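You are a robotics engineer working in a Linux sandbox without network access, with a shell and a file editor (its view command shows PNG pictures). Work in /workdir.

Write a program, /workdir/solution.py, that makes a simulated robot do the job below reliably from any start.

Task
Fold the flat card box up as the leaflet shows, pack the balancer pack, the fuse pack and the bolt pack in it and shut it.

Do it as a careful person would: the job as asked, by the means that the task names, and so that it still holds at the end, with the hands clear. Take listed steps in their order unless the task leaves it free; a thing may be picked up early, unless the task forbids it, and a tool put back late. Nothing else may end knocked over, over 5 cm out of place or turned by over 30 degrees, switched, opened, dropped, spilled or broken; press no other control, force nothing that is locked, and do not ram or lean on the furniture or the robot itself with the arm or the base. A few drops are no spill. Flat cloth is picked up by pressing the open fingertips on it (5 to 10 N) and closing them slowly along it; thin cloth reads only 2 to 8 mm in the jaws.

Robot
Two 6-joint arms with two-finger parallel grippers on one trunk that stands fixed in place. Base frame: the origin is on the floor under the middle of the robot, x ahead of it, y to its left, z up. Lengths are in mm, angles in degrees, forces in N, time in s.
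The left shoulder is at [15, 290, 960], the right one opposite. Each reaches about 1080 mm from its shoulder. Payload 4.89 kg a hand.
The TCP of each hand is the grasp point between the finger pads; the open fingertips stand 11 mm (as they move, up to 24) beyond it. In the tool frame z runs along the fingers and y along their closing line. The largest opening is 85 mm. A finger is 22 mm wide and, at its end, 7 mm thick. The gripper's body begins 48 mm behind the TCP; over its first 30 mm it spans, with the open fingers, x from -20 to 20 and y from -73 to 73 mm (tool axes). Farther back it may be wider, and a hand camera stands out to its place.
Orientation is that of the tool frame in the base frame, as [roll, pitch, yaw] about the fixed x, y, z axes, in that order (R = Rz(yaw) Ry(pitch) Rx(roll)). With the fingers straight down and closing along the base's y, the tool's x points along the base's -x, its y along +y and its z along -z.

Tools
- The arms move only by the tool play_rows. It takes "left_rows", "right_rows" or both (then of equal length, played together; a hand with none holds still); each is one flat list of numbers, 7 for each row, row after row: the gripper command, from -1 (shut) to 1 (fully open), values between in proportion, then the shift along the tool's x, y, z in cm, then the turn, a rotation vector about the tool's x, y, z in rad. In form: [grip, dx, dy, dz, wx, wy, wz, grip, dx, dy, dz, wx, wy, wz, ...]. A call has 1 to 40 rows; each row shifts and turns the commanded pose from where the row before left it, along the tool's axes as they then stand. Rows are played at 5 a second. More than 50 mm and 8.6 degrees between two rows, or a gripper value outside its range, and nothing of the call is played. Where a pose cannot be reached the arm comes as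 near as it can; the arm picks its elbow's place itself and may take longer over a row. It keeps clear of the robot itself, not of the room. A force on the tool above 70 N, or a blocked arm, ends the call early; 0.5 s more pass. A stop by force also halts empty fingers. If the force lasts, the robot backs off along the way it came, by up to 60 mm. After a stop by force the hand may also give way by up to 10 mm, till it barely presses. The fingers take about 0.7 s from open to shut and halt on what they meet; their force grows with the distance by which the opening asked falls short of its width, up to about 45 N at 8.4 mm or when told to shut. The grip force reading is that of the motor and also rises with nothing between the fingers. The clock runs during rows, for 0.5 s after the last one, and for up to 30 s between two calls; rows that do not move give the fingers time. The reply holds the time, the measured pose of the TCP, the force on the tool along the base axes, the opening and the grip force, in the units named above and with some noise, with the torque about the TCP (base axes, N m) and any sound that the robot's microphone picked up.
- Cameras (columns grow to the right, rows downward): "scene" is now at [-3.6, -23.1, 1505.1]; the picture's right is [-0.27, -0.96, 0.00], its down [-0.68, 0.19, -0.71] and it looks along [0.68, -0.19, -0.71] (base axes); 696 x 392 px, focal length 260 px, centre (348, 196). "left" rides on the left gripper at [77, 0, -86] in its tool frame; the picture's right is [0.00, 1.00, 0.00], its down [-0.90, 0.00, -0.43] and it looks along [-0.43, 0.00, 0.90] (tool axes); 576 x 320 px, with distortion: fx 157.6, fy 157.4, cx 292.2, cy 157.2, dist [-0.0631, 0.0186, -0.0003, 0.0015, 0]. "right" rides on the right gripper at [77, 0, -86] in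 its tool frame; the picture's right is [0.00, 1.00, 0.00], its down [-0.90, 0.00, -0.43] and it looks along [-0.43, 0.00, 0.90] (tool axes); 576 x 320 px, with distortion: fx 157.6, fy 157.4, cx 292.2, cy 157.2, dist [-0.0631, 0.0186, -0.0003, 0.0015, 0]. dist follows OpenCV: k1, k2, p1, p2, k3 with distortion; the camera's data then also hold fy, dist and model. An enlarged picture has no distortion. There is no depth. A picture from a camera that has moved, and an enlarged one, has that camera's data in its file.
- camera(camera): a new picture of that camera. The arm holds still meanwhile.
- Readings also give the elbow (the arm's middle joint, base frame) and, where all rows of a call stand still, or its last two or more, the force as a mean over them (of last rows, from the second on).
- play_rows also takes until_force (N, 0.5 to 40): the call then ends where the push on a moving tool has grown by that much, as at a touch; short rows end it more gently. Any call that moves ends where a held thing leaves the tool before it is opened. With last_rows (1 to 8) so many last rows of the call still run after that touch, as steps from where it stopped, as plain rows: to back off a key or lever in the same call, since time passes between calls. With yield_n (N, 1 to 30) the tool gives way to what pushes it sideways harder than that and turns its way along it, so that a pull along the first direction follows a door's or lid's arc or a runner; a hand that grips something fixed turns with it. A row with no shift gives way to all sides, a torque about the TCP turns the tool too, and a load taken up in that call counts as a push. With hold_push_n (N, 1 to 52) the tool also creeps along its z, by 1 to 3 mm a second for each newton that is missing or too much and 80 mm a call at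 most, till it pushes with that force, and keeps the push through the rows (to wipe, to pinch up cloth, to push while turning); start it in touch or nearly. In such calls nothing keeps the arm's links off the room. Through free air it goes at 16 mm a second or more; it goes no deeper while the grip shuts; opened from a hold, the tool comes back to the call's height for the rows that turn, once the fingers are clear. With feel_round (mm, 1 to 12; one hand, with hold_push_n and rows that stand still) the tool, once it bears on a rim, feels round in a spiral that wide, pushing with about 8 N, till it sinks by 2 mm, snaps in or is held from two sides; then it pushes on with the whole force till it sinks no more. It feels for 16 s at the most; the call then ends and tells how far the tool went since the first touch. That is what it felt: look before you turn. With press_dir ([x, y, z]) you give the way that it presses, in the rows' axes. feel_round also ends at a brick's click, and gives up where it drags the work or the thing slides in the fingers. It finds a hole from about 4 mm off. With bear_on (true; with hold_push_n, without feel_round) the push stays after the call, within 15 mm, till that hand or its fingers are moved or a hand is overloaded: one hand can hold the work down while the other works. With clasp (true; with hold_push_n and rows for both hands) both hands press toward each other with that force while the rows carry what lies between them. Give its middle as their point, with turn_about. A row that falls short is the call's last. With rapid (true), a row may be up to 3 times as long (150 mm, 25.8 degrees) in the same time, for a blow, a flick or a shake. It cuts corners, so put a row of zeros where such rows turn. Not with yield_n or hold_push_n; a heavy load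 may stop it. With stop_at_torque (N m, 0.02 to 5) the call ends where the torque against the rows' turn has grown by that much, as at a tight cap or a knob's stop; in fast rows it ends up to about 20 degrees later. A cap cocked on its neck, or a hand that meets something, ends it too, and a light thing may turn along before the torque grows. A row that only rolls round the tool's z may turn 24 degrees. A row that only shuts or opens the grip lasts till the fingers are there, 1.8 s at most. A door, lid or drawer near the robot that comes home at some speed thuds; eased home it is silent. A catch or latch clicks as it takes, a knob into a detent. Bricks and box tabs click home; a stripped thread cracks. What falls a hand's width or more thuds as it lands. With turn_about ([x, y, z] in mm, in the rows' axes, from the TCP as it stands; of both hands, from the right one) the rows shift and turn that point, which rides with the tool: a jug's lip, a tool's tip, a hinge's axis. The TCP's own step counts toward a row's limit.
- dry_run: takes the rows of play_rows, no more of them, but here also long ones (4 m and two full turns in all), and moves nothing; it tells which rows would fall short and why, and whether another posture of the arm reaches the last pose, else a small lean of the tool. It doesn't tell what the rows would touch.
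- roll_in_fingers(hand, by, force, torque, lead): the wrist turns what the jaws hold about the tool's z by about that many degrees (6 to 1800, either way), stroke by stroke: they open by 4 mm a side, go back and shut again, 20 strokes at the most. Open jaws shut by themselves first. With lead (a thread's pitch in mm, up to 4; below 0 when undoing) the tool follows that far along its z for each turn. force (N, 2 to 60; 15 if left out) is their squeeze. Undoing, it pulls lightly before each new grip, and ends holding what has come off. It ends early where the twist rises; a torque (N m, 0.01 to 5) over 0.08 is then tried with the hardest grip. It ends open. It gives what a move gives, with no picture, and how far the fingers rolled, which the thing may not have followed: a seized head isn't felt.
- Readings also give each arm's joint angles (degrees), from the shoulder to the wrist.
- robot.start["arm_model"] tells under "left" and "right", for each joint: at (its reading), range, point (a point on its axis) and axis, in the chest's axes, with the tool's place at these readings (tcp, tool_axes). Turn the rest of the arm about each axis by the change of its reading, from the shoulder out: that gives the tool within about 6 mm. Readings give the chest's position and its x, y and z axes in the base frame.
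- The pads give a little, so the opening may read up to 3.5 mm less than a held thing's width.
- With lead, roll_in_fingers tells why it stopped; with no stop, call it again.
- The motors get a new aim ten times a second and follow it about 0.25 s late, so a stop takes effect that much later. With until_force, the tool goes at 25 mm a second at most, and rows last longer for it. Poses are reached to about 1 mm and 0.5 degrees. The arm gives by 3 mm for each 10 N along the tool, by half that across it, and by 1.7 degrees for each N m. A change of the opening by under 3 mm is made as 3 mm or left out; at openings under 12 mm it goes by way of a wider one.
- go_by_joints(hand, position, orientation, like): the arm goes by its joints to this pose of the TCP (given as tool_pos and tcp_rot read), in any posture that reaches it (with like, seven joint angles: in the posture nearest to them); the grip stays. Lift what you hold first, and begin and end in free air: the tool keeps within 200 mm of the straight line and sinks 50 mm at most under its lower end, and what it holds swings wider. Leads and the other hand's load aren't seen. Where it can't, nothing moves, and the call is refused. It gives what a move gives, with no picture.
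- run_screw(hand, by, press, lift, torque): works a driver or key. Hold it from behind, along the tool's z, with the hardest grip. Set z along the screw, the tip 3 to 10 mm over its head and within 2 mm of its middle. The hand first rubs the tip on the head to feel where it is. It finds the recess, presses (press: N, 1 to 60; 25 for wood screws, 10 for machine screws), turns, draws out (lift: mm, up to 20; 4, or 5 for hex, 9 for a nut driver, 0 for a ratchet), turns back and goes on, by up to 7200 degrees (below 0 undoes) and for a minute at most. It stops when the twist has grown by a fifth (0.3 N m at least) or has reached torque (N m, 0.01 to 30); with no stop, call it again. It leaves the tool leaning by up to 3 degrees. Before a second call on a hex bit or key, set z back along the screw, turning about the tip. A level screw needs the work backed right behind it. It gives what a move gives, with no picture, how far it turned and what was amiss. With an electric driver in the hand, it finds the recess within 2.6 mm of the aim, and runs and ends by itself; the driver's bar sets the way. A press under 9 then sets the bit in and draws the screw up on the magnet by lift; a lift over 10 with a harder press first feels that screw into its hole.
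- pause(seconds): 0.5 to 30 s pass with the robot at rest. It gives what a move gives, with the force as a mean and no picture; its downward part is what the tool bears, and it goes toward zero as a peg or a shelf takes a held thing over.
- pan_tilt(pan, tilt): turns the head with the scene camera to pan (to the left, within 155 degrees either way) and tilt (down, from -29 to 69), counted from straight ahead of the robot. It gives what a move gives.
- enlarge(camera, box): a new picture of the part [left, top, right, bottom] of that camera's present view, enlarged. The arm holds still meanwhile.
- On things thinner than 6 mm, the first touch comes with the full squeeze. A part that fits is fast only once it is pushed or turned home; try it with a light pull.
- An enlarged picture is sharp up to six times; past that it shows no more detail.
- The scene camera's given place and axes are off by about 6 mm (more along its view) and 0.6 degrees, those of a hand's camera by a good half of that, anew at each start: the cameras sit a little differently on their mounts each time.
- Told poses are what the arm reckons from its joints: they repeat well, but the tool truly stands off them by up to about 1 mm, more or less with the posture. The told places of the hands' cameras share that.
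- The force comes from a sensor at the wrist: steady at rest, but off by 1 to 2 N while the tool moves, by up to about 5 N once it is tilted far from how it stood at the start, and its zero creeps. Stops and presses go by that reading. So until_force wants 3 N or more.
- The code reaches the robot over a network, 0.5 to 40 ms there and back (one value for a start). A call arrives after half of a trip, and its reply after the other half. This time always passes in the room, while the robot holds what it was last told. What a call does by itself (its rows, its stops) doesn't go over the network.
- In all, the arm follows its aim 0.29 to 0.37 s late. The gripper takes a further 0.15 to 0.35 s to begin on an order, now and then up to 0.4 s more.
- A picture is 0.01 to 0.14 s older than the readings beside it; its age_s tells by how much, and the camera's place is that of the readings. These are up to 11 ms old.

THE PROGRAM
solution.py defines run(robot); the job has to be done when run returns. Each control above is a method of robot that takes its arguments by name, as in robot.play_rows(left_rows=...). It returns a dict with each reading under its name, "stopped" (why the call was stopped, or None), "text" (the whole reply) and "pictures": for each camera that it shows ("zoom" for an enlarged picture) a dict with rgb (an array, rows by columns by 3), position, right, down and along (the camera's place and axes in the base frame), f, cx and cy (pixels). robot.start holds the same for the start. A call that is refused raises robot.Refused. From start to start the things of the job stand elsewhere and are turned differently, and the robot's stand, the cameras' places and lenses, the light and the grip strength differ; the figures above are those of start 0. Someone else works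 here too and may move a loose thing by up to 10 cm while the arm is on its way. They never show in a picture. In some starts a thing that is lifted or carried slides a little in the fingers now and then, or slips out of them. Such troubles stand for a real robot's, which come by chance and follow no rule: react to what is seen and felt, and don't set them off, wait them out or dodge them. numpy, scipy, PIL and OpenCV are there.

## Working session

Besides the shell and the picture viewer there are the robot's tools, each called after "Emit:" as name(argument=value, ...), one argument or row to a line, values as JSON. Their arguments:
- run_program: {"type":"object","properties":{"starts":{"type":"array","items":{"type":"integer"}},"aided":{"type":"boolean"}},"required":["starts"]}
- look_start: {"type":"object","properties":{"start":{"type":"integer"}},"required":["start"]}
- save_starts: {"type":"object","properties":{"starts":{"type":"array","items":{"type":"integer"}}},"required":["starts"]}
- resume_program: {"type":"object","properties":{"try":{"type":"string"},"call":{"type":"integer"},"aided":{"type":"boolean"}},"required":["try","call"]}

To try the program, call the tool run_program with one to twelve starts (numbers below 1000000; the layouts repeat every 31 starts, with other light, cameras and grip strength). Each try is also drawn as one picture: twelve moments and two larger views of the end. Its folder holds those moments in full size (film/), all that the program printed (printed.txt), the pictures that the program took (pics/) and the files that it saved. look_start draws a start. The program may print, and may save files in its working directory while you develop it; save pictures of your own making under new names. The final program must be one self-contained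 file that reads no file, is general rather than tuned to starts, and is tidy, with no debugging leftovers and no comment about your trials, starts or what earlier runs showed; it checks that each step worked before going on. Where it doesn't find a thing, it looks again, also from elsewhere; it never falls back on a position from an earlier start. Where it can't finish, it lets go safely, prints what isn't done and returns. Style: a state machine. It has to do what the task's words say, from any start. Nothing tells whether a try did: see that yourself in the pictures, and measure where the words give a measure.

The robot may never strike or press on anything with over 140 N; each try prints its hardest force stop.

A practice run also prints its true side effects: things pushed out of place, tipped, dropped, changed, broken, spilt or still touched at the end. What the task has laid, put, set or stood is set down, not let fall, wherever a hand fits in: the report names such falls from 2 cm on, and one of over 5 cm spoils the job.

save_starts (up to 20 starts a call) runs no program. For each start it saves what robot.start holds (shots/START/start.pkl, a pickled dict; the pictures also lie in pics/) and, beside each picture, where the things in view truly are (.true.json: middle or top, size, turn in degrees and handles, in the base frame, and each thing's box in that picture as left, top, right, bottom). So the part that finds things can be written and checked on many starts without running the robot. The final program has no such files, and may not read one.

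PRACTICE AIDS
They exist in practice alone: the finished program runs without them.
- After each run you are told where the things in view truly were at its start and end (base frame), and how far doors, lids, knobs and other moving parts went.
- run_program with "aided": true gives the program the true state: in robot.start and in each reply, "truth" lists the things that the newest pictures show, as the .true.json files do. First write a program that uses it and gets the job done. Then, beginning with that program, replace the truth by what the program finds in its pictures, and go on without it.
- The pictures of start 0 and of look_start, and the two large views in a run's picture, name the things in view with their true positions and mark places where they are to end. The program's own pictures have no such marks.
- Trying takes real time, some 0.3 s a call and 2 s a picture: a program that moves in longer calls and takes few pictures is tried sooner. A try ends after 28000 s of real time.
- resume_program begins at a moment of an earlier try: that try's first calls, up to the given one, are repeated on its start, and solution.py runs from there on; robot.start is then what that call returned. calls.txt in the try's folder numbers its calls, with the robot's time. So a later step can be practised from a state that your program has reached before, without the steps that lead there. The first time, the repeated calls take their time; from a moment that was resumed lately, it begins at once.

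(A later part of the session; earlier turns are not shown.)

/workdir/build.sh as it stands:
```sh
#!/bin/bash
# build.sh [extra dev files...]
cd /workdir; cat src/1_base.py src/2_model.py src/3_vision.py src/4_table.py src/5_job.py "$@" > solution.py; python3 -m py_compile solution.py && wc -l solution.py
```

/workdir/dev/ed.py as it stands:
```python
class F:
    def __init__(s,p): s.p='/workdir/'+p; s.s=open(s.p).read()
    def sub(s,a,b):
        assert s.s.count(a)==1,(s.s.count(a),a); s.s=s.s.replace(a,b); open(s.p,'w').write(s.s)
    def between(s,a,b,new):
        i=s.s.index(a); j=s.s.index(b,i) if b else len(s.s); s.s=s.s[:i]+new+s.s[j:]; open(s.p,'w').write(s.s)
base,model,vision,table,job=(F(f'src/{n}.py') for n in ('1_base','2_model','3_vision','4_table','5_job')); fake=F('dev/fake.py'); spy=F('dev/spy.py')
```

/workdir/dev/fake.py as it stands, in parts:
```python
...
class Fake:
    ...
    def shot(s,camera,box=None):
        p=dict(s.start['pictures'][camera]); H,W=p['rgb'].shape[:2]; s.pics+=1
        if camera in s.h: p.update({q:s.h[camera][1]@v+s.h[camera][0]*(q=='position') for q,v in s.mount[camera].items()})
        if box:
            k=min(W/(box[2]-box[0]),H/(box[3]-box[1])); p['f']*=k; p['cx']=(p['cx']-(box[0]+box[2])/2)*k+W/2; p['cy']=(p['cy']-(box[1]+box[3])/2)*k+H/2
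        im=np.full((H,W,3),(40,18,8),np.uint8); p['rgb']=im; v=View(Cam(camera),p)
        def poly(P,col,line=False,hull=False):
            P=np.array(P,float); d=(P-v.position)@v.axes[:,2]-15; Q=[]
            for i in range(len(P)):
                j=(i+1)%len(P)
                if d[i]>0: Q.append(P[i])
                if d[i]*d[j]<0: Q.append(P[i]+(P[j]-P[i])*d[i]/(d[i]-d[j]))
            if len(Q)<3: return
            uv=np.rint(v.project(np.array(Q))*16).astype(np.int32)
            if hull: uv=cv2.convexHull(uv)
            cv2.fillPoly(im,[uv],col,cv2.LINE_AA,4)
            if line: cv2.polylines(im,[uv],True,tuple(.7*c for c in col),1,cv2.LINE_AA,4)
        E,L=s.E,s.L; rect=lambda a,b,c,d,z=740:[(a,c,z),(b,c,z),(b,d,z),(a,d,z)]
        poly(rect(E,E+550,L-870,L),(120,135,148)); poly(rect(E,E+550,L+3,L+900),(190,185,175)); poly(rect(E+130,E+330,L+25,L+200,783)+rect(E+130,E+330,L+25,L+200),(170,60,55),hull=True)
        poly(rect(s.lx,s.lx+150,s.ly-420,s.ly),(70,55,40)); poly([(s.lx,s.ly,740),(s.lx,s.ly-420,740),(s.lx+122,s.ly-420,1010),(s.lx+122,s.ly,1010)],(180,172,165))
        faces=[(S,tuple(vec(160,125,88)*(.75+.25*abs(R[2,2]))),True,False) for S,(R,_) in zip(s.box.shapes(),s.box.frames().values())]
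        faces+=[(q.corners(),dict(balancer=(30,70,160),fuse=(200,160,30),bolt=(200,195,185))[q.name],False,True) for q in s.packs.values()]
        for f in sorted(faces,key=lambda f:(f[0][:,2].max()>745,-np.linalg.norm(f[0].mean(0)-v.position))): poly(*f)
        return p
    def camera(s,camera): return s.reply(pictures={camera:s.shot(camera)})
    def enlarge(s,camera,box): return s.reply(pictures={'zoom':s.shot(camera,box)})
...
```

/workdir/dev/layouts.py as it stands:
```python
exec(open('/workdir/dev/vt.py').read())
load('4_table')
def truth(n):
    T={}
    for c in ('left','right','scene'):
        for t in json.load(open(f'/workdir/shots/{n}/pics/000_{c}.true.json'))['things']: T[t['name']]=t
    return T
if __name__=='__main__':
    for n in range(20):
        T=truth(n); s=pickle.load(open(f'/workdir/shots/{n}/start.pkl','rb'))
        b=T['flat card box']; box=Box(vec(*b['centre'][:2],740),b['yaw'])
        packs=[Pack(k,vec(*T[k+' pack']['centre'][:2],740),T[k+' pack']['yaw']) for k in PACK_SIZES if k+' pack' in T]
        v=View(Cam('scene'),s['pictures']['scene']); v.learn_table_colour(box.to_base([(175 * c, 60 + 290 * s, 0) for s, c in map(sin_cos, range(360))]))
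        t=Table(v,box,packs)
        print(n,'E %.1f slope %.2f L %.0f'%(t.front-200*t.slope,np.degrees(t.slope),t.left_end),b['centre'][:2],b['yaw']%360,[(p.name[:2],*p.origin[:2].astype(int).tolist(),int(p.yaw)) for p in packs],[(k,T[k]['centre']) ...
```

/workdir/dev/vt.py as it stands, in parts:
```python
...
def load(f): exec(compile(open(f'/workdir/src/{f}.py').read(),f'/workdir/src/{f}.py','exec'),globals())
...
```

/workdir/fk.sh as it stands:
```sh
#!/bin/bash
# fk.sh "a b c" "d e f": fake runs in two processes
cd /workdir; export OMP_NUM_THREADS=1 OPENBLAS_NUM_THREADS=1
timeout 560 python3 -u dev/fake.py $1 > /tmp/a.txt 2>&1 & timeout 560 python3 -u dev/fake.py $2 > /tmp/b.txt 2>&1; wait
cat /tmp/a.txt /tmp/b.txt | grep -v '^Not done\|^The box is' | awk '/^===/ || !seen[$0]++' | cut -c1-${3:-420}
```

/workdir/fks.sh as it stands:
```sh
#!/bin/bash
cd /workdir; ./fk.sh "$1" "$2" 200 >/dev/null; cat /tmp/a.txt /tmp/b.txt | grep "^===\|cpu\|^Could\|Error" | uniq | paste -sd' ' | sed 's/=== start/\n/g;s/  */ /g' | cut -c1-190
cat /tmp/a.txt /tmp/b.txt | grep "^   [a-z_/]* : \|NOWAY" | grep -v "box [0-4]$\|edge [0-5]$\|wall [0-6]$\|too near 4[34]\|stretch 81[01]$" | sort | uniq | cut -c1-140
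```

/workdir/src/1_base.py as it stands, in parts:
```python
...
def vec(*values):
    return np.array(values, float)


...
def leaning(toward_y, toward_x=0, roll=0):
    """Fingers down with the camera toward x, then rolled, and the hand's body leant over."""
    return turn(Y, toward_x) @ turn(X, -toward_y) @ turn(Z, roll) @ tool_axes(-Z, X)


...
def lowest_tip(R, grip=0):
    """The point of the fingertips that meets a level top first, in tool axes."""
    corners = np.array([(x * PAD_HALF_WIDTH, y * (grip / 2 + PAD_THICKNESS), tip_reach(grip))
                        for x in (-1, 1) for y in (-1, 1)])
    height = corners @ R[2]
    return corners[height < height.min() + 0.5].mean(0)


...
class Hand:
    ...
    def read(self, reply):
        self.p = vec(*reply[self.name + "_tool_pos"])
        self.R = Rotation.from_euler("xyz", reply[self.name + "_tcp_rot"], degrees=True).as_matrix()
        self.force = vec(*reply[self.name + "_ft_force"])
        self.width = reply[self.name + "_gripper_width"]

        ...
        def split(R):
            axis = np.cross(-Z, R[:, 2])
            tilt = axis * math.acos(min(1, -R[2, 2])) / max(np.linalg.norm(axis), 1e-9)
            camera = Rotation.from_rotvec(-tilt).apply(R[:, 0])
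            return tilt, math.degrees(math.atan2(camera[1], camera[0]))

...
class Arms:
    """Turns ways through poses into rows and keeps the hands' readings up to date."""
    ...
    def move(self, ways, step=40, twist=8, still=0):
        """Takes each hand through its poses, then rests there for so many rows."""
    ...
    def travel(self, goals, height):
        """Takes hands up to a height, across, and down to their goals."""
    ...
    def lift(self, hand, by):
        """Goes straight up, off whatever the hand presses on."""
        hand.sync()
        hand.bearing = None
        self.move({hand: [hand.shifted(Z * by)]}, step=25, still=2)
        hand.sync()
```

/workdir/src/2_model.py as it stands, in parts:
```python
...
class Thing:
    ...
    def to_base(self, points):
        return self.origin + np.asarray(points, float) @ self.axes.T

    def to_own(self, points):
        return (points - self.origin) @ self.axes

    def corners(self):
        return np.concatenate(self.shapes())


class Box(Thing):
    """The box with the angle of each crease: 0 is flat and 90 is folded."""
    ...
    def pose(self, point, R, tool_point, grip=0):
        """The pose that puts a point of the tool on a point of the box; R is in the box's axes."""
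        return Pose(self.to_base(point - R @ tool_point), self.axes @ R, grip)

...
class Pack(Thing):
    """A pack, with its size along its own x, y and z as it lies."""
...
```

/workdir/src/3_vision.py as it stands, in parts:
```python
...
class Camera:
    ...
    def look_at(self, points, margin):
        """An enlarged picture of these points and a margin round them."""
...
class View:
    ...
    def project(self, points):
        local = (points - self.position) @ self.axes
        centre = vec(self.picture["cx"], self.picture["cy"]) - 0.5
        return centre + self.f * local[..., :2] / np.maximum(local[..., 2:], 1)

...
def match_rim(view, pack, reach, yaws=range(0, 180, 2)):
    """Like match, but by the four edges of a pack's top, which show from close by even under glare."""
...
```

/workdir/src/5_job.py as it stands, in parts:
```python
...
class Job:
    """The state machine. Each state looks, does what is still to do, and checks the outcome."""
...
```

```bash
cd /workdir && cat > /tmp/p.py <<'EOF'
exec(open('/workdir/dev/vt.py').read())
x=[x for x in pickle.load(open('/tmp/f12/data.pkl','rb')) if x['kind']=='zoom'][0] if 0 else None
EOF
cat > /tmp/p.py <<'EOF'
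import sys; sys.argv=['x','99']
exec(open('/workdir/dev/fake.py').read().split("if __name__=='__main__'")[0])
F=Fake(12); job=Job(F); p=F.packs['balancer']; v=job.scene.look_at(p.corners(),40); print(v.f, v.rgb.shape, v.project(p.corners())[:2], match_rim(v,Pack('balancer',p.origin,0),25)[0])
EOF
python3 /tmp/p.py; sed -n '/^def match_rim/,/^def find_pack/p' src/3_vision.py
```

```text
3083.0800000000004 (392, 696, 3) [[452.8 200.5]
 [448.6 164.5]] 0.28329530358314514
def match_rim(view, pack, reach, yaws=range(0, 180, 2)):
    """Like match, but by the four edges of a pack's top, which show from close by even under glare."""
    (length, width, height), best = pack.size, Match(-1, pack)
    offsets = Grid(-vec(length, width) / 2 - reach, vec(length, width) / 2 + reach + 1, height, 1).points
    for yaw in yaws:
        turned = pack.placed(pack.origin, yaw)
        tone = np.log(view.colours(view.project(turned.to_base(offsets))) + 12)
        ends, sides = (np.tanh(np.linalg.norm(slope, axis=2) / 0.12) for slope in np.gradient(tone, axis=(0, 1)))
        ends = cv2.blur(ends, (width - 1, 1))[:, width // 2:-width // 2]
        sides = cv2.blur(sides, (1, length - 1))[length // 2:-length // 2]
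        edges = np.array([ends[:-length], ends[length:], sides[:, :-width], sides[:, width:]])
        _, score, _, (column, row) = cv2.minMaxLoc((edges.min(0) + edges.mean(0)) / 2)
        best = best.or_better(score, pack.placed(turned.to_base((row - reach, column - reach, 0)), yaw))
    return best


def find_pack(view, guess, reach):
```

```bash
cd /workdir && cat > /tmp/e.py <<'EOF'
exec(open('/workdir/dev/ed.py').read())
fake.sub("-np.linalg.norm(f[0].mean(0)-v.position))): poly(*f)","""-np.linalg.norm(f[0].mean(0)-v.position))):
            if f[3]: poly(f[0],tuple(.65*c for c in f[1]),False,True); poly(f[0][1::2],*f[1:])
            else: poly(*f)""")
EOF
python3 /tmp/e.py; ./fks.sh "12" "9"; grep table /tmp/f12/log.txt | head -3; ./build.sh dev/spy.py
```

```text
 12 (610, 50) 668 s, cpu 22 s; ba:r15 fu:l0 fu:l0 bo:r8 bo:r0 
 9 (610, 100) 653 s, cpu 20 s; ba:l34 fu:r25 fu:l0 bo:r0
5   table balancer [939.6 -13.6 740. ] 30  c0.90 r0.98
6   table fuse [834.8  13.3 740. ] 74  c0.88 r0.99
7   table bolt [ 957.6 -130.6  740. ] 30  c0.75 r0.96
1771 solution.py
```

Emit:
run_program(
  starts=[0,8,12,13,19],
  aided=true,
)

```text
start 0: the program ran to its end; ended at 867 s after 415 calls; force stops 1, the hardest at 186 N; side effects: none; picture: runs/056_start0/film.png
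truly, at the start (base frame, mm): flat card box middle [752.0, -297.0, 741.0], turned 147.0 degrees; balancer pack middle [889.0, -6.0, 749.0], turned 141.0 degrees; flat card box inside top [751.0, -299.0, 743.0], turned 147.0 degrees; fuse pack middle [934.0, -94.0, 748.0], turned -33.0 degrees; bolt pack middle [717.0, -8.0, 748.0], turned 142.0 degrees; flat card box right lid wing middle [550.0, -406.0, 741.0], turned to 0.0 degrees (shut 90.0, open 0.0); flat card box right back ear middle [597.0, -315.0, 741.0], turned to 0.0 degrees (shut 90.0, open 0.0); flat card box lid middle [642.0, -463.0, 741.0], turned to -0.0 degrees (shut 90.0, open 0.0); flat card box lid flap middle [591.0, -539.0, 741.0], turned to 0.0 degrees (shut 90.0, open 0.0); flat card box back wall middle [695.0, -382.0, 741.0], turned to -0.0 degrees (shut 90.0, open 0.0); flat card box right side middle [652.0, -231.0, 741.0], turned to 0.0 degrees (shut 90.0, open 0.0); flat card box left lid wing middle [730.0, -525.0, 741.0], turned to 0.0 degrees (shut 90.0, open 0.0); flat card box left back ear middle [796.0, -446.0, 741.0], turned to 0.0 degrees (shut 90.0, open 0.0); flat card box right front ear middle [707.0, -148.0, 741.0], turned to -0.0 degrees (shut 90.0, open 0.0); folded red t-shirt middle [790.0, 253.0, 771.0], turned -89.0 degrees; folded red t-shirt middle [794.0, 246.0, 750.0], turned -91.0 degrees
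truly, at the end (base frame, mm): flat card box middle [667.0, -163.0, 741.0], turned -180.0 degrees; balancer pack middle [668.0, -164.0, 752.0], turned -90.0 degrees; flat card box inside top [667.0, -165.0, 743.0], turned -180.0 degrees; fuse pack middle [721.0, -164.0, 751.0], turned -90.0 degrees; bolt pack middle [614.0, -164.0, 751.0], turned -90.0 degrees; folded red t-shirt middle [790.0, 253.0, 771.0], turned -89.0 degrees; folded red t-shirt middle [794.0, 246.0, 750.0], turned -91.0 degrees; flat card box right back ear middle [605.0, -232.0, 769.0], turned to 93.3 degrees (shut 90.0, open 0.0)
truly, parts that move: flat card box right lid wing turns from 90 (shut) to 0 (open) degrees: 0 at the start, 0 to 159.1 on the way, 92.8 at the end; flat card box right back ear turns from 90 (shut) to 0 (open) degrees: 0 at the start, -41.4 to 164.5 on the way, 93.3 at the end; flat card box lid turns from 90 (shut) to 0 (open) degrees: -0 at the start, -0.4 to 92.3 on the way, 92.3 at the end; flat card box lid flap turns from 90 (shut) to 0 (open) degrees: 0 at the start, 0 to 108.4 on the way, 87.5 at the end; flat card box back wall turns from 90 (shut) to 0 (open) degrees: -0 at the start, -0.5 to 90.6 on the way, 88.2 at the end; flat card box right side turns from 90 (shut) to 0 (open) degrees: 0 at the start, -0.2 to 151.8 on the way, 89.5 at the end; flat card box left lid wing turns from 90 (shut) to 0 (open) degrees: 0 at the start, 0 to 154.9 on the way, 90.6 at the end; flat card box left back ear turns from 90 (shut) to 0 (open) degrees: 0 at the start, -46.5 to 165.5 on the way, 93.3 at the end
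Could not lay the flat box along the table's edge: the flat box does not come to its place
Could not lay the flat box along the table's edge: the flat box does not come to its place
Could not lay the flat box along the table's edge: stopped in row 7 (right hand): the force on the tool passed its limit at 186 N (the readings are from after the stop); the commanded pose is now the measured one
The box is folded, packed and shut.

start 8: the program ran to its end; ended at 842 s after 381 calls; force stops 0; side effects: none; picture: runs/056_start8/film.png
truly, at the start (base frame, mm): flat card box middle [874.0, -387.0, 741.0], turned 156.0 degrees; balancer pack middle [903.0, -93.0, 749.0], turned 82.0 degrees; flat card box inside top [873.0, -388.0, 743.0], turned 156.0 degrees; fuse pack middle [802.0, -168.0, 748.0], turned -167.0 degrees; bolt pack middle [797.0, -70.0, 748.0], turned 141.0 degrees; flat card box right back ear middle [724.0, -429.0, 741.0], turned to 0.0 degrees (shut 90.0, open 0.0); flat card box right lid wing middle [693.0, -526.0, 741.0], turned to 0.0 degrees (shut 90.0, open 0.0); flat card box right side middle [765.0, -338.0, 741.0], turned to -0.0 degrees (shut 90.0, open 0.0); flat card box back wall middle [832.0, -480.0, 741.0], turned to -0.0 degrees (shut 90.0, open 0.0); flat card box right front ear middle [806.0, -247.0, 741.0], turned to -0.0 degrees (shut 90.0, open 0.0); flat card box lid middle [792.0, -568.0, 741.0], turned to -0.0 degrees (shut 90.0, open 0.0); flat card box lid flap middle [755.0, -651.0, 741.0], turned to 0.0 degrees (shut 90.0, open 0.0); flat card box front wall middle [915.0, -294.0, 741.0], turned to -0.0 degrees (shut 90.0, open 0.0); folded red t-shirt middle [940.0, 153.0, 771.0],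 turned -89.0 degrees
truly, at the end (base frame, mm): flat card box middle [811.0, -112.0, 741.0], turned 178.0 degrees; flat card box inside top [811.0, -114.0, 743.0], turned 178.0 degrees; fuse pack middle [758.0, -112.0, 751.0], turned 88.0 degrees; bolt pack middle [865.0, -116.0, 751.0], turned 88.0 degrees
truly, parts that move: flat card box right back ear turns from 90 (shut) to 0 (open) degrees: 0 at the start, -41 to 163.7 on the way, 93.2 at the end; flat card box right lid wing turns from 90 (shut) to 0 (open) degrees: 0 at the start, 0 to 159.6 on the way, 92.9 at the end; flat card box right side turns from 90 (shut) to 0 (open) degrees: -0 at the start, -0 to 150.6 on the way, 89.5 at the end; flat card box back wall turns from 90 (shut) to 0 (open) degrees: -0 at the start, -0.3 to 90.6 on the way, 88.2 at the end; flat card box right front ear turns from 90 (shut) to 0 (open) degrees: -0 at the start, -43.5 to 144.4 on the way, 89.6 at the end; flat card box lid turns from 90 (shut) to 0 (open) degrees: -0 at the start, -0.4 to 92.6 on the way, 92.6 at the end; flat card box lid flap turns from 90 (shut) to 0 (open) degrees: 0 at the start, 0 to 110.2 on the way, 87.3 at the end; flat card box front wall turns from 90 (shut) to 0 (open) degrees: -0 at the start, -0.7 to 90.7 on the way, 89.5 at the end
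The box is folded, packed and shut.

start 12: the program ran to its end; ended at 714 s after 328 calls; force stops 0; side effects: none; picture: runs/056_start12/film.png
truly, at the start (base frame, mm): flat card box middle [760.0, -228.0, 741.0], turned -178.0 degrees; balancer pack middle [940.0, -14.0, 749.0], turned 29.0 degrees; flat card box inside top [760.0, -230.0, 743.0], turned -178.0 degrees; fuse pack middle [835.0, 14.0, 748.0], turned -106.0 degrees; bolt pack middle [958.0, -131.0, 748.0], turned 30.0 degrees; flat card box right back ear middle [645.0, -332.0, 741.0], turned to 0.0 degrees (shut 90.0, open 0.0); flat card box right lid wing middle [659.0, -433.0, 741.0], turned to 0.0 degrees (shut 90.0, open 0.0); flat card box right front ear middle [638.0, -132.0, 741.0], turned to -0.0 degrees (shut 90.0, open 0.0); flat card box right side middle [641.0, -232.0, 741.0], turned to -0.0 degrees (shut 90.0, open 0.0); flat card box inner wall middle [754.0, -65.0, 741.0], turned to -0.0 degrees (shut 90.0, open 0.0); flat card box wall top middle [755.0, -95.0, 741.0], turned to -0.0 degrees (shut 90.0, open 0.0); flat card box back wall middle [764.0, -330.0, 741.0], turned to -0.0 degrees (shut 90.0, open 0.0); folded red t-shirt middle [840.0, 203.0, 771.0], turned -89.0 degrees; flat card box lid middle [767.0, -426.0, 741.0], turned to -0.0 degrees (shut 90.0, open 0.0); flat card box front wall middle [756.0, -126.0, 741.0], turned to -0.0 degrees (shut 90.0, open 0.0); folded red t-shirt middle [844.0, 196.0, 750.0], turned -91.0 degrees
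truly, at the end (base frame, mm): flat card box middle [715.0, -209.0, 741.0], turned 180.0 degrees; balancer pack middle [716.0, -210.0, 752.0], turned -90.0 degrees; flat card box inside top [715.0, -211.0, 743.0], turned 180.0 degrees; fuse pack middle [665.0, -211.0, 751.0], turned 90.0 degrees; bolt pack middle [768.0, -210.0, 751.0], turned 90.0 degrees; flat card box right back ear middle [653.0, -279.0, 769.0], turned to 92.4 degrees (shut 90.0, open 0.0); folded red t-shirt middle [840.0, 203.0, 771.0], turned -89.0 degrees
truly, parts that move: flat card box right back ear turns from 90 (shut) to 0 (open) degrees: 0 at the start, -40.7 to 160.3 on the way, 92.4 at the end; flat card box right lid wing turns from 90 (shut) to 0 (open) degrees: 0 at the start, 0 to 166.6 on the way, 97.2 at the end; flat card box right front ear turns from 90 (shut) to 0 (open) degrees: -0 at the start, -44.4 to 145.5 on the way, 89.6 at the end; flat card box right side turns from 90 (shut) to 0 (open) degrees: -0 at the start, -0 to 150.8 on the way, 89.4 at the end; flat card box inner wall turns from 90 (shut) to 0 (open) degrees: -0 at the start, -0 to 125.2 on the way, 95 at the end; flat card box wall top turns from 90 (shut) to 0 (open) degrees: -0 at the start, -0.5 to 85.1 on the way, 84.2 at the end; flat card box back wall turns from 90 (shut) to 0 (open) degrees: -0 at the start, -0.3 to 90.6 on the way, 88 at the end; flat card box lid turns from 90 (shut) to 0 (open) degrees: -0 at the start, -0.4 to 92.4 on the way, 92.4 at the end
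The box is folded, packed and shut.

start 13: the program ran to its end; ended at 763 s after 345 calls; force stops 0; side effects: none; picture: runs/056_start13/film.png
truly, at the start (base frame, mm): flat card box middle [836.0, -356.0, 741.0], turned -168.0 degrees; balancer pack middle [965.0, -103.0, 749.0], turned 28.0 degrees; flat card box inside top [836.0, -357.0, 743.0], turned -168.0 degrees; fuse pack middle [857.0, -70.0, 748.0], turned -169.0 degrees; bolt pack middle [750.0, -41.0, 748.0], turned -113.0 degrees; flat card box right front ear middle [699.0, -282.0, 741.0], turned to -0.0 degrees (shut 90.0, open 0.0); flat card box right side middle [719.0, -380.0, 741.0], turned to -0.0 degrees (shut 90.0, open 0.0); flat card box right back ear middle [740.0, -478.0, 741.0], turned to 0.0 degrees (shut 90.0, open 0.0); folded red t-shirt middle [890.0, 153.0, 771.0], turned -89.0 degrees; flat card box front wall middle [815.0, -256.0, 741.0], turned to -0.0 degrees (shut 90.0, open 0.0); flat card box wall top middle [809.0, -226.0, 741.0], turned to -0.0 degrees (shut 90.0, open 0.0); flat card box inner wall middle [802.0, -196.0, 741.0], turned to -0.0 degrees (shut 90.0, open 0.0); folded red t-shirt middle [894.0, 146.0, 750.0], turned -91.0 degrees; flat card box right lid wing middle [772.0, -575.0, 741.0], turned to 0.0 degrees (shut 90.0, open 0.0); flat card box back wall middle [857.0, -455.0, 741.0], turned to -0.0 degrees (shut 90.0, open 0.0)
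truly, at the end (base frame, mm): flat card box middle [770.0, -168.0, 741.0], turned 179.0 degrees; balancer pack middle [769.0, -164.0, 752.0], turned -90.0 degrees; flat card box inside top [770.0, -169.0, 743.0], turned 179.0 degrees; fuse pack middle [720.0, -168.0, 751.0], turned 89.0 degrees; bolt pack middle [822.0, -170.0, 751.0], turned 89.0 degrees
truly, parts that move: flat card box right front ear turns from 90 (shut) to 0 (open) degrees: -0 at the start, -41.8 to 145.8 on the way, 89.6 at the end; flat card box right side turns from 90 (shut) to 0 (open) degrees: -0 at the start, -0 to 150.2 on the way, 89.5 at the end; flat card box right back ear turns from 90 (shut) to 0 (open) degrees: 0 at the start, -39.4 to 160.8 on the way, 92.6 at the end; flat card box front wall turns from 90 (shut) to 0 (open) degrees: -0 at the start, -0.1 to 90.8 on the way, 89.5 at the end; flat card box wall top turns from 90 (shut) to 0 (open) degrees: -0 at the start, -0.6 to 85.6 on the way, 84.2 at the end; flat card box inner wall turns from 90 (shut) to 0 (open) degrees: -0 at the start, -0 to 127.2 on the way, 95 at the end; flat card box right lid wing turns from 90 (shut) to 0 (open) degrees: 0 at the start, 0 to 164.1 on the way, 95.8 at the end; flat card box back wall turns from 90 (shut) to 0 (open) degrees: -0 at the start, -0.4 to 90.6 on the way, 88.1 at the end
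The box is folded, packed and shut.

start 19: the program ran to its end; ended at 856 s after 400 calls; force stops 0; side effects: none; picture: runs/056_start19/film.png
truly, at the start (base frame, mm): flat card box middle [827.0, -224.0, 741.0], turned 145.0 degrees; balancer pack middle [830.0, 72.0, 749.0], turned -86.0 degrees; flat card box inside top [826.0, -226.0, 743.0], turned 145.0 degrees; fuse pack middle [730.0, -1.0, 748.0], turned -105.0 degrees; bolt pack middle [970.0, -20.0, 748.0], turned -82.0 degrees; folded red t-shirt middle [890.0, 253.0, 771.0], turned -89.0 degrees; folded red t-shirt middle [894.0, 246.0, 750.0], turned -91.0 degrees; flat card box lid flap middle [661.0, -462.0, 741.0], turned to 0.0 degrees (shut 90.0, open 0.0); flat card box lid middle [713.0, -387.0, 741.0], turned to -0.0 degrees (shut 90.0, open 0.0); flat card box right lid wing middle [623.0, -327.0, 741.0], turned to 0.0 degrees (shut 90.0, open 0.0); flat card box left lid wing middle [800.0, -451.0, 741.0], turned to 0.0 degrees (shut 90.0, open 0.0); flat card box back wall middle [769.0, -308.0, 741.0], turned to -0.0 degrees (shut 90.0, open 0.0); flat card box right back ear middle [672.0, -238.0, 741.0], turned to 0.0 degrees (shut 90.0, open 0.0); flat card box left back ear middle [867.0, -374.0, 741.0], turned to 0.0 degrees (shut 90.0, open 0.0); flat card box right side middle [730.0, -156.0, 741.0], turned to -0.0 degrees (shut 90.0, open 0.0); flat card box right front ear middle [787.0, -74.0, 741.0], turned to -0.0 degrees (shut 90.0, open 0.0)
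truly, at the end (base frame, mm): flat card box middle [765.0, -160.0, 741.0], turned 179.0 degrees; balancer pack middle [766.0, -162.0, 752.0], turned -91.0 degrees; flat card box inside top [765.0, -161.0, 743.0], turned 179.0 degrees; fuse pack middle [714.0, -161.0, 751.0], turned 89.0 degrees; bolt pack middle [820.0, -163.0, 751.0], turned -92.0 degrees
truly, parts that move: flat card box lid flap turns from 90 (shut) to 0 (open) degrees: 0 at the start, 0 to 111.5 on the way, 87.7 at the end; flat card box lid turns from 90 (shut) to 0 (open) degrees: -0 at the start, -0.4 to 92.2 on the way, 92.2 at the end; flat card box right lid wing turns from 90 (shut) to 0 (open) degrees: 0 at the start, 0 to 170 on the way, 99.1 at the end; flat card box left lid wing turns from 90 (shut) to 0 (open) degrees: 0 at the start, 0 to 156.4 on the way, 91.5 at the end; flat card box back wall turns from 90 (shut) to 0 (open) degrees: -0 at the start, -0.2 to 90.6 on the way, 88.1 at the end; flat card box right back ear turns from 90 (shut) to 0 (open) degrees: 0 at the start, -40 to 161.6 on the way, 93.3 at the end; flat card box left back ear turns from 90 (shut) to 0 (open) degrees: 0 at the start, -47.3 to 166.1 on the way, 93 at the end; flat card box right side turns from 90 (shut) to 0 (open) degrees: -0 at the start, -0.1 to 150.6 on the way, 89.4 at the end
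Could not lay the flat box along the table's edge: the flat box does not come to its place
Could not lay the flat box along the table's edge: the flat box does not come to its place
The box is folded, packed and shut.
```

```bash
cd /workdir
sed -n '/== lay/,/== check all/p' runs/056_start0/log.txt | grep -v "slide ->" | sed 's/  */ /g;s/ err.* s0/ s0/' | cut -c1-90 | paste -sd'|' | cut -c1-1500; n=$(grep -n "186 N" runs/056_start0/moves.txt | cut -d: -f1); sed -n "$((n-6)),$((n+2))p" runs/056_start0/moves.txt | sed 's/  */ /g' | cut -c1-150; echo; grep slide runs/056_start0/moves.txt | sed -n '1,8p;17,20p' | sed 's/  */ /g'; for n in 19 8 13; do sed -n '/== lay/,/== check all/p' runs/056_start$n/log.txt | grep " look" | sed 's/  */ /g;s/ err.*//;s/look //' | paste -sd'|' | cut -c1-600; done
```

```text
22 == lay the flat box along the table's edge t=28|23 look [ 752. -296.6] 146.5 s0.99|30 look [ 676. -284.5] 162.5 s0.97|37 look [ 662.4 -280.2] 167.4 s0.97|44 look [ 653.9 -279. ] 170.7 s0.98|51 look [ 651.7 -279. ] 171.6 s0.99|58 look [ 650.7 -278.8] 171.8 s0.99|65 look [ 649.4 -278.4] 172.1 s0.98|65 TROUBLE the flat box does not come to its place @ |71 == lay the flat box along the table's edge t=100|72 look [ 649.5 -278.4] 172.1 s0.99|77 look [ 648.1 -278.2] 172.6 s0.98|82 look [ 646.5 -277.6] 173.3 s0.99|87 look [ 642.8 -277.5] 173.9 s0.98|92 look [ 641.2 -276.9] 175.0 s0.98|97 look [ 640.1 -276.7] 175.4 s0.99|102 look [ 639.1 -276.1] 175.9 s0.98|102 TROUBLE the flat box does not come to its place @ |108 == lay the flat box along the table's edge t=167|109 look [ 639.2 -276.1] 175.9 s0.99|112 STOP stopped in row 7 (right hand): the force on the tool passed its limit at 186 N (t|112 slide FAILED stopped in row 7 (right hand): the force on the tool passed its limit at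 |112 TROUBLE stopped in row 7 (right hand): the force on the tool passed its limit at 186 N|118 == lay the flat box along the table's edge t=188|121 look [ 572. -271.2] 195.9 s0.99|126 look [ 615.6 -273.7] 183.9 s0.98|131 look [ 624.6 -274.8] 180.8 s0.99|131 == check all cameras against the flat box t=208
105 let_go/stand_clear/go L* [ 479 300 1000] w0.0 F[ 0 -1 0] R [ 606 -444 934] w0.0 F[0 0 1] 
106 stand_clear/go/travel L* [ 479 300 1000] w0.0 F[0 0 0] R [ 606 -444 934] w0.0 F[0 1 1] 
107 let_go/stand_clear/go L [ 479 300 1000] w0.0 F[ 1 -1 0] R* [ 400 -540 1000] w0.0 F[1 0 1] 
108 stand_clear/go/travel L [ 479 300 1000] w0.0 F[1 0 0] R* [ 400 -540 1000] w0.0 F[0 0 0] 
110 lay_out/slide/travel L* [ 607 -162 777] w0.0 F[ 0 -1 1] R* [ 607 -444 776] w0.0 F[0 0 0] 
111 lay_out/slide L* [ 607 -162 766] w0.0 F[-2 1 11] R* [ 607 -444 766] w0.0 F[-4 1 18] 
112 lay_out/slide L* [ 601 -163 767] w0.0 F[ 0 -2 1] R* [ 607 -445 766] w0.0 F[-1 -1 5] stopped in row 7 (right hand): the force on the tool passed it
113 let_go/lift L* [ 601 -164 859] w0.0 F[ 0 -1 1] R [ 607 -444 766] w0.0 F[-2 -2 5] 
114 let_go/lift L [ 602 -164 859] w0.0 F[ 0 -1 0] R* [ 607 -444 854] w0.0 F[1 0 0] 

24 lay_out/slide/travel L* [ 779 -181 778] w0.0 F[ 0 -2 1] R* [ 640 -427 776] w0.0 F[0 0 1] 
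25 lay_out/slide L* [ 779 -181 766] w0.0 F[-2 1 12] R* [ 641 -428 766] w0.0 F[-6 1 17] 
26 lay_out/slide L* [ 570 -162 766] w0.0 F[ 6 -3 11] R* [ 604 -446 766] w0.0 F[ 1 4 17] 
27 lay_out/slide L* [ 567 -161 844] w0.0 F[-1 -1 1] R* [ 602 -447 844] w0.0 F[0 0 0] 
31 lay_out/slide/travel L* [ 671 -167 777] w0.0 F[-1 -1 1] R* [ 606 -442 777] w0.0 F[ 0 -1 0] 
32 lay_out/slide L* [ 671 -165 766] w0.0 F[-2 -1 11] R* [ 606 -441 766] w0.0 F[-2 -3 16] 
33 lay_out/slide L* [ 580 -162 766] w0.0 F[ 6 -2 11] R* [ 607 -444 766] w0.0 F[-1 2 17] 
34 lay_out/slide L* [ 577 -162 845] w0.0 F[ 0 -1 0] R* [ 606 -445 844] w0.0 F[0 0 0] 
52 lay_out/slide/travel L* [ 628 -163 778] w0.0 F[ 0 -1 1] R* [ 608 -445 777] w0.0 F[0 0 0] 
53 lay_out/slide L* [ 628 -163 766] w0.0 F[-3 -2 12] R* [ 608 -444 766] w0.0 F[-4 2 20] 
54 lay_out/slide L* [ 584 -162 766] w0.0 F[ 6 0 10] R* [ 607 -444 766] w0.0 F[-2 0 20] 
55 lay_out/slide L* [ 581 -163 845] w0.0 F[ 0 -1 0] R* [ 606 -444 844] w0.0 F[0 0 0] 
23 [ 827.2 -225.4] 144.8|39 [ 827.2 -225.4] 144.8|46 [ 768.5 -238.2] 163.8|53 [ 753.9 -235.1] 170.3|58 [ 747.5 -234.8] 172.6|63 [ 744.9 -235. ] 173.2|68 [ 744.1 -234.5] 173.7|73 [ 742.9 -234.6] 174.1|80 [ 742.9 -234.6] 174.1|85 [ 742.4 -234.3] 174.4|90 [ 740.5 -234.3] 174.8|95 [ 740.1 -234.3] 175.1|100 [ 737.3 -234.4] 175.7|105 [ 731.9 -232.6] 177.9|110 [ 730.8 -232.1] 178.3|117 [ 730.9 -232.2] 178.3
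23 [ 872.6 -385.3] 156.0|39 [ 872.7 -385.3] 156.0|55 [ 872.6 -385.3] 156.0|71 [ 872.7 -385.2] 156.0|78 [ 791.3 -232.7] 154.8|83 [ 781.3 -216.4] 175.6|88 [ 776.2 -214.4] 179.0
23 [ 836.6 -357. ] 191.9|39 [ 836.6 -357. ] 191.9|55 [ 836.6 -357. ] 191.9|60 [ 728. -234.9] 180.6
```

```bash
cd /workdir; for n in 0 8 12 13 19; do echo "- $n"; grep "bring_to/slide L" runs/056_start$n/moves.txt | awk 'NR%3==2' | sed 's/  */ /g;s/w0.0 //g;s/[a-z_]*\/bring_to.slide//' | paste -sd'|' | cut -c1-420;  sed -n '/== slide the tray/,/== pack/p' runs/056_start$n/log.txt | grep -A1 "slide ->" | grep -v "^--" | sed 's/  */ /g;s/ err.*//;s/look //;s/slide //' | paste -sd' ' | cut -c1-500; done; cat > /tmp/x.py <<'EOF'
def run(robot):
    job=Job(robot); A=job.arms; h=job.left; job.box=Box(vec(640,60,740),180); b=job.box
    for name,R,grip in (('up',leaning(0),0),('back edge',leaning(-20),0),('about y',leaning(-30,0,90),0),('about y +4',leaning(-30,4,90),0),('about y open',leaning(-30,0,90),30),('up 3deg',leaning(-3),0),('up open',leaning(0),50)):
        P=lambda x,y,z: b.pose(vec(x,y,z),R,lowest_tip(R,grip),grip)
        A.travel({h:P(0,0,12)},790); f0=h.force.copy(); A.move({h:[P(0,0,-8)]},step=5,still=2); out=[]
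        for x,y in ((30,0),(30,-30)):
            A.move({h:[P(x,y,-8)]},step=6); f=h.force-f0; out.append((f.round(1),round(np.hypot(*f[:2])/f[2],2)))
        print(name,*out); A.lift(h,30)
EOF
./build.sh /tmp/x.py
```

```text
287  L* [ 624 -160 769] F[ 0 -5 15] R* [ 625 -362 766] F[ 1 -6 12] |336  L* [ 672 -172 769] F[-5 0 14] R [ 496 -500 954] F[-2 -1 0] 
284 -> [ 624.6 -163.6] 180.0 289 [ 626.9 -165.5] 180.7 332 -> [ 668.6 -163.6] 180.0 338 [ 668.7 -167.3] 180.0
- 8
242  L* [ 769 -114 769] F[-2 -5 11] R* [ 770 -316 766] F[ 0 -5 11] |302  L* [ 816 -124 769] F[-8 -2 14] R [ 634 -448 954] F[1 2 0] 
239 -> [ 769.5 -115.9] 180.0 244 [ 774.5 -117.2] 179.3 298 -> [ 813.5 -115.9] 180.0 304 [ 812.2 -119.4] 178.5
- 12
184  L* [ 672 -218 769] F[-1 -3 12] R* [ 674 -420 767] F[ 1 -6 14] |233  L* [ 720 -222 769] F[-5 0 13] R [ 542 -554 955] F[-1 2 -1] 
181 -> [ 671.7 -215.7] 180.4 186 [ 674.3 -218.5] 180.5 229 -> [ 715.7 -215.7] 180.4 235 [ 716.6 -218. ] 179.7
- 13
217  L* [ 726 -170 768] F[ 1 -1 8] R* [ 728 -372 768] F[ 2 -4 12] |266  L* [ 773 -176 768] F[-3 2 8] R [ 594 -504 955] F[3 0 3] 
214 -> [ 726.6 -168. ] 180.0 219 [ 728.1 -170.6] 180.2 262 -> [ 770.6 -168. ] 180.0 268 [ 768.4 -172. ] 179.4
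- 19
271  L* [ 722 -167 768] F[ 0 -5 14] R* [ 726 -367 765] F[ 0 -6 11] |320  L* [ 771 -172 768] F[-7 -1 12] R [ 589 -499 953] F[-1 2 -2] 
268 -> [ 723.3 -163.9] 180.3 273 [ 725.5 -166. ] 180.2 316 -> [ 767.3 -163.9] 180.3 322 [ 766.8 -167.6] 179.3
1677 solution.py
```

Emit:
resume_program(
  try="056_start0",
  call=0,
  aided=true,
)

```text
refused: call: 1 to 415 in that try
```

```bash
cd /workdir && cat > /tmp/x.py <<'EOF'
def run(robot):
    job=Job.__new__(Job); A=Arms(robot); h=A.left; r=A.right
    def true():
        T={t['name']:t for t in robot.enlarge(camera='scene',box=[250,150,500,330])['truth']}; t=T['flat card box']; return Box(vec(*t['centre'][:2],740),t['yaw']%360)
    b=Box(vec(640,60,740),180)
    for name,R,grip in (('up',leaning(0),0),('back edge',leaning(-20),0),('about y',leaning(-30,0,90),0)):
        P=lambda x,y,z: b.pose(vec(x,y,z),R,lowest_tip(R,grip),grip)
        A.travel({h:P(0,0,12)},830); f0=h.force.copy(); A.move({h:[P(0,0,-8)]},step=5,still=2); out=[]
        for x,y in ((30,0),(0,0)):
            A.move({h:[P(x,y,-8)]},step=6); f=h.force-f0; out.append((f.round(1),float(round(np.hypot(*f[:2])/f[2],2))))
        print('table',name,*out); A.lift(h,30)
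    b=true(); print(b.origin[:2],b.yaw)
    for name,R,pt,d in (('back edge',leaning(-20),(40,-110),30),('back edge',leaning(-20),(40,-110),-30),('up',leaning(0),(40,-110),30),('up',leaning(0),(40,-110),-30),('about y',leaning(-30,0,90),(40,-110),30),('about y',leaning(-30,0,90),(40,-110),-30),('back edge floor',leaning(-20),(0,-50),30),('back edge floor',leaning(-20),(0,-50),-30),('about y floor',leaning(-30,0,90),(0,-50),30)):
        P=lambda x,z: b.pose(vec(pt[0]+x,pt[1],z),R,lowest_tip(R),0)
        A.travel({h:P(0,12)},830); f0=h.force.copy(); A.move({h:[P(0,-5)]},step=5,still=2)
        A.move({h:[P(d,-5)]},step=4); f=h.force-f0; A.lift(h,60); n=true()
        print(name,d,f.round(1),round(np.hypot(*f[:2])/f[2],2),'moved',b.to_own(n.to_base((*pt,0)))[:2].round()-pt,n.origin[:2],n.yaw); b=n
EOF
./build.sh /tmp/x.py
```

```text
1686 solution.py
```

Emit:
resume_program(
  try="056_start0",
  call=65,
  aided=true,
)

```text
start 0: the program ran to its end; ended at 196 s after 61 calls; force stops 0; side effects: none; picture: runs/057_start0/film.png
truly, at the start (base frame, mm): flat card box middle [752.0, -297.0, 741.0], turned 147.0 degrees; balancer pack middle [889.0, -6.0, 749.0], turned 141.0 degrees; flat card box inside top [751.0, -299.0, 743.0], turned 147.0 degrees; fuse pack middle [934.0, -94.0, 748.0], turned -33.0 degrees; bolt pack middle [717.0, -8.0, 748.0], turned 142.0 degrees; flat card box right lid wing middle [550.0, -406.0, 741.0], turned to 0.0 degrees (shut 90.0, open 0.0); flat card box right back ear middle [597.0, -315.0, 741.0], turned to 0.0 degrees (shut 90.0, open 0.0); flat card box lid middle [642.0, -463.0, 741.0], turned to -0.0 degrees (shut 90.0, open 0.0); flat card box lid flap middle [591.0, -539.0, 741.0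], turned to 0.0 degrees (shut 90.0, open 0.0); flat card box back wall middle [695.0, -382.0, 741.0], turned to -0.0 degrees (shut 90.0, open 0.0); flat card box right side middle [652.0, -231.0, 741.0], turned to 0.0 degrees (shut 90.0, open 0.0); flat card box left lid wing middle [730.0, -525.0, 741.0], turned to 0.0 degrees (shut 90.0, open 0.0); flat card box left back ear middle [796.0, -446.0, 741.0], turned to 0.0 degrees (shut 90.0, open 0.0); flat card box right front ear middle [707.0, -148.0, 741.0], turned to -0.0 degrees (shut 90.0, open 0.0); folded red t-shirt middle [790.0, 253.0, 771.0], turned -89.0 degrees; folded red t-shirt middle [794.0, 246.0, 750.0], turned -91.0 degrees
truly, at the end (base frame, mm): flat card box middle [629.0, -275.0, 742.0], turned 174.0 degrees; balancer pack middle [889.0, -6.0, 749.0], turned 141.0 degrees; flat card box inside top [629.0, -277.0, 743.0], turned 174.0 degrees; fuse pack middle [934.0, -94.0, 748.0], turned -33.0 degrees; bolt pack middle [717.0, -8.0, 748.0], turned 142.0 degrees; flat card box front wall middle [640.0, -174.0, 742.0], turned to 0.0 degrees (shut 90.0, open 0.0); flat card box lid middle [609.0, -473.0, 742.0], turned to -0.0 degrees (shut 90.0, open 0.0); flat card box wall top middle [643.0, -143.0, 742.0], turned to 0.1 degrees (shut 90.0, open 0.0); flat card box back wall middle [619.0, -377.0, 742.0], turned to -0.0 degrees (shut 90.0, open 0.0); flat card box inner wall middle [646.0, -113.0, 742.0], turned to -0.0 degrees (shut 90.0, open 0.0); flat card box right lid wing middle [501.0, -465.0, 742.0], turned to 0.1 degrees (shut 90.0, open 0.0); flat card box right front ear middle [521.0, -164.0, 742.0], turned to 0.0 degrees (shut 90.0, open 0.0); flat card box right side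 middle [511.0, -263.0, 741.0], turned to -0.0 degrees (shut 90.0, open 0.0); flat card box left front ear middle [758.0, -188.0, 742.0], turned to 0.0 degrees (shut 90.0, open 0.0); flat card box left side middle [748.0, -288.0, 742.0], turned to 0.0 degrees (shut 90.0, open 0.0); flat card box left lid wing middle [716.0, -487.0, 742.0], turned to 0.1 degrees (shut 90.0, open 0.0)
truly, parts that move: flat card box right lid wing turns from 90 (shut) to 0 (open) degrees: 0 at the start, 0 to 0.1 on the way, 0.1 at the end; flat card box right back ear turns from 90 (shut) to 0 (open) degrees: 0 at the start, 0 to 0 on the way, 0 at the end; flat card box lid turns from 90 (shut) to 0 (open) degrees: -0 at the start, -0 to -0 on the way, -0 at the end; flat card box lid flap turns from 90 (shut) to 0 (open) degrees: 0 at the start, 0 to 0 on the way, 0 at the end; flat card box back wall turns from 90 (shut) to 0 (open) degrees: -0 at the start, -0 to -0 on the way, -0 at the end; flat card box right side turns from 90 (shut) to 0 (open) degrees: 0 at the start, -0.2 to 0.1 on the way, -0 at the end; flat card box left lid wing turns from 90 (shut) to 0 (open) degrees: 0 at the start, 0 to 0.1 on the way, 0.1 at the end; flat card box left back ear turns from 90 (shut) to 0 (open) degrees: 0 at the start, 0 to 0 on the way, 0 at the end
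table up (array([ 9.1,  1. , 14.5]), 0.63) (array([-11.1,   0. ,  18.9]), 0.59)
table back edge (array([10.,  0., 15.]), 0.67) (array([-10. ,   0.3,  15.5]), 0.65)
table about y (array([ 9. ,  1.8, 15.2]), 0.6) (array([-12.1,   3.4,  19.3]), 0.65)
[ 649. -279.] 172.0
back edge 30 [ 4.7 -1.  11.4] 0.42 moved [28. -1.] [ 623. -274.] 173.0
back edge -30 [-6.1  1.  12.2] 0.51 moved [-28.   0.] [ 649. -278.] 172.0
up 30 [ 5.5 -1.1 12.6] 0.45 moved [28.  0.] [ 623. -274.] 173.0
up -30 [-5.9  0.6 15. ] 0.4 moved [-30.   1.] [ 651. -279.] 172.0
about y 30 [ 4.9  0.5 12.9] 0.38 moved [27. -1.] [ 626. -274.] 173.0
about y -30 [-6.2  0.3 14.2] 0.44 moved [-27.   2.] [ 653. -279.] 173.0
back edge floor 30 [ 3.3 -0.3  9.1] 0.36 moved [27.  0.] [ 626. -276.] 173.0
back edge floor -30 [-4.1  1.4 10.2] 0.42 moved [-29.   0.] [ 655. -280.] 173.0
about y floor 30 [ 5.3 -1.2 13.4] 0.41 moved [27. -2.] [ 629. -275.] 174.0
```

```bash
cd /workdir; sed -n '111,112p' runs/056_start0/calls.txt | cut -c1-400; ls runs/056_start0; grep -v "  look\|slide ->\|spot\|heard" runs/056_start19/log.txt | sed 's/  */ /g' | cut -c1-120 | grep -v "^[0-9]* ==" | head -30
```

```text
111 172.4 s play_rows
112 174.3 s play_rows
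calls.txt
data.pkl
film
film.png
log.txt
moves.txt
pics
printed.txt
solution.py
5 table balancer [829.8 87.9 740. ] 94 err [-0.2 15.9 0. ] 0 c0.64 r1.00
6 table fuse [729.1 14.6 740. ] 74 err [-0.9 15.6 0.5] -1 c0.66 r1.00
7 table bolt [969. -4.1 740. ] 98 err [-1. 15.9 0.5] 0 c0.96 r0.99
9 box [ 824.5 -207.5] 144.5 err [-2.5 16.5] -0.5 z 739.1 E 665.8 slope 0.4 L 109
20 table balancer [829.7 70.8 740. ] 94 err [-0.3 -1.2 0. ] 0 c0.68 r1.00
21 table fuse [729.2 -1.9 740. ] 74 err [-0.8 -0.9 0.5] -1 c0.68 r1.00
22 table bolt [969.9 -21.4 740. ] 98 err [-0.1 -1.4 0.5] 0 c0.95 r0.99
22 box [ 827.1 -225.4] 144.8 err [ 0.1 -1.4] -0.2 z 739.1 E 669.1 slope 0.0 L 95
23 carry fuse [729.2 -1.9 740. ] 74 err [-0.8 -0.9 0.5] -1 left (1, 0, 24) -> [747.1 34.6 739.1] 164
73 TROUBLE the flat box does not come to its place @ 
110 TROUBLE the flat box does not come to its place @ 
136 table balancer [826.6 71.7 740. ] 94 err [-3.4 -0.3 0. ] 0 c0.66 r1.00
137 table fuse [745.2 33.1 739.1] 164 err [-1.8 -0.9 -0.4] 0 c0.70 r1.00
138 table bolt [967.8 -18.7 740. ] 98 err [-2.2 1.3 0.5] 0 c0.96 r0.99
138 box [ 730.1 -231.9] 178.7 err [ 0.1 -0.9] 0.7 z 739.1 E 669.5 slope -0.3 L 96
244 STOP stopped in row 5 (left hand): the held thing left the tool; the commanded pose is now the measured one close_fr
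248 STOP stopped in row 6 (left hand): the held thing left the tool; the commanded pose is now the measured one close_fr
266 table balancer [826.5 71.6 740. ] 94 err [-3.5 -0.4 0. ] 0 c0.65 r1.00
267 table fuse [745.3 33.7 739.1] 164 err [-1.7 -0.3 -0.4] 0 c0.70 r1.00
268 table bolt [967.8 -19. 740. ] 98 err [-2.2 1. 0.5] 0 c0.96 r0.99
327 carry balancer [826.5 71.6 740. ] 94 err [-3.5 -0.4 0. ] 0 left (0, 8, 24) -> [ 767. -168.3 742.1] 89
343 carry fuse [745.3 33.7 739.1] 164 err [-1.7 -0.3 -0.4] 0 left (1, 0, 24) -> [ 715. -167.6 742.1] 269
360 carry bolt [967.8 -19. 740. ] 98 err [-2.2 1. 0.5] 0 right (1, 25, 24) -> [ 819.1 -169.1 742.1] 89
379 inside ['balancer [ 767.2 -168.4 742.1] 90 err [ 0.2 -0.4 -0.9] 1', 'fuse [ 715.2 -168.4 742.1] 90 err [-0.8 -0.4 -0
```

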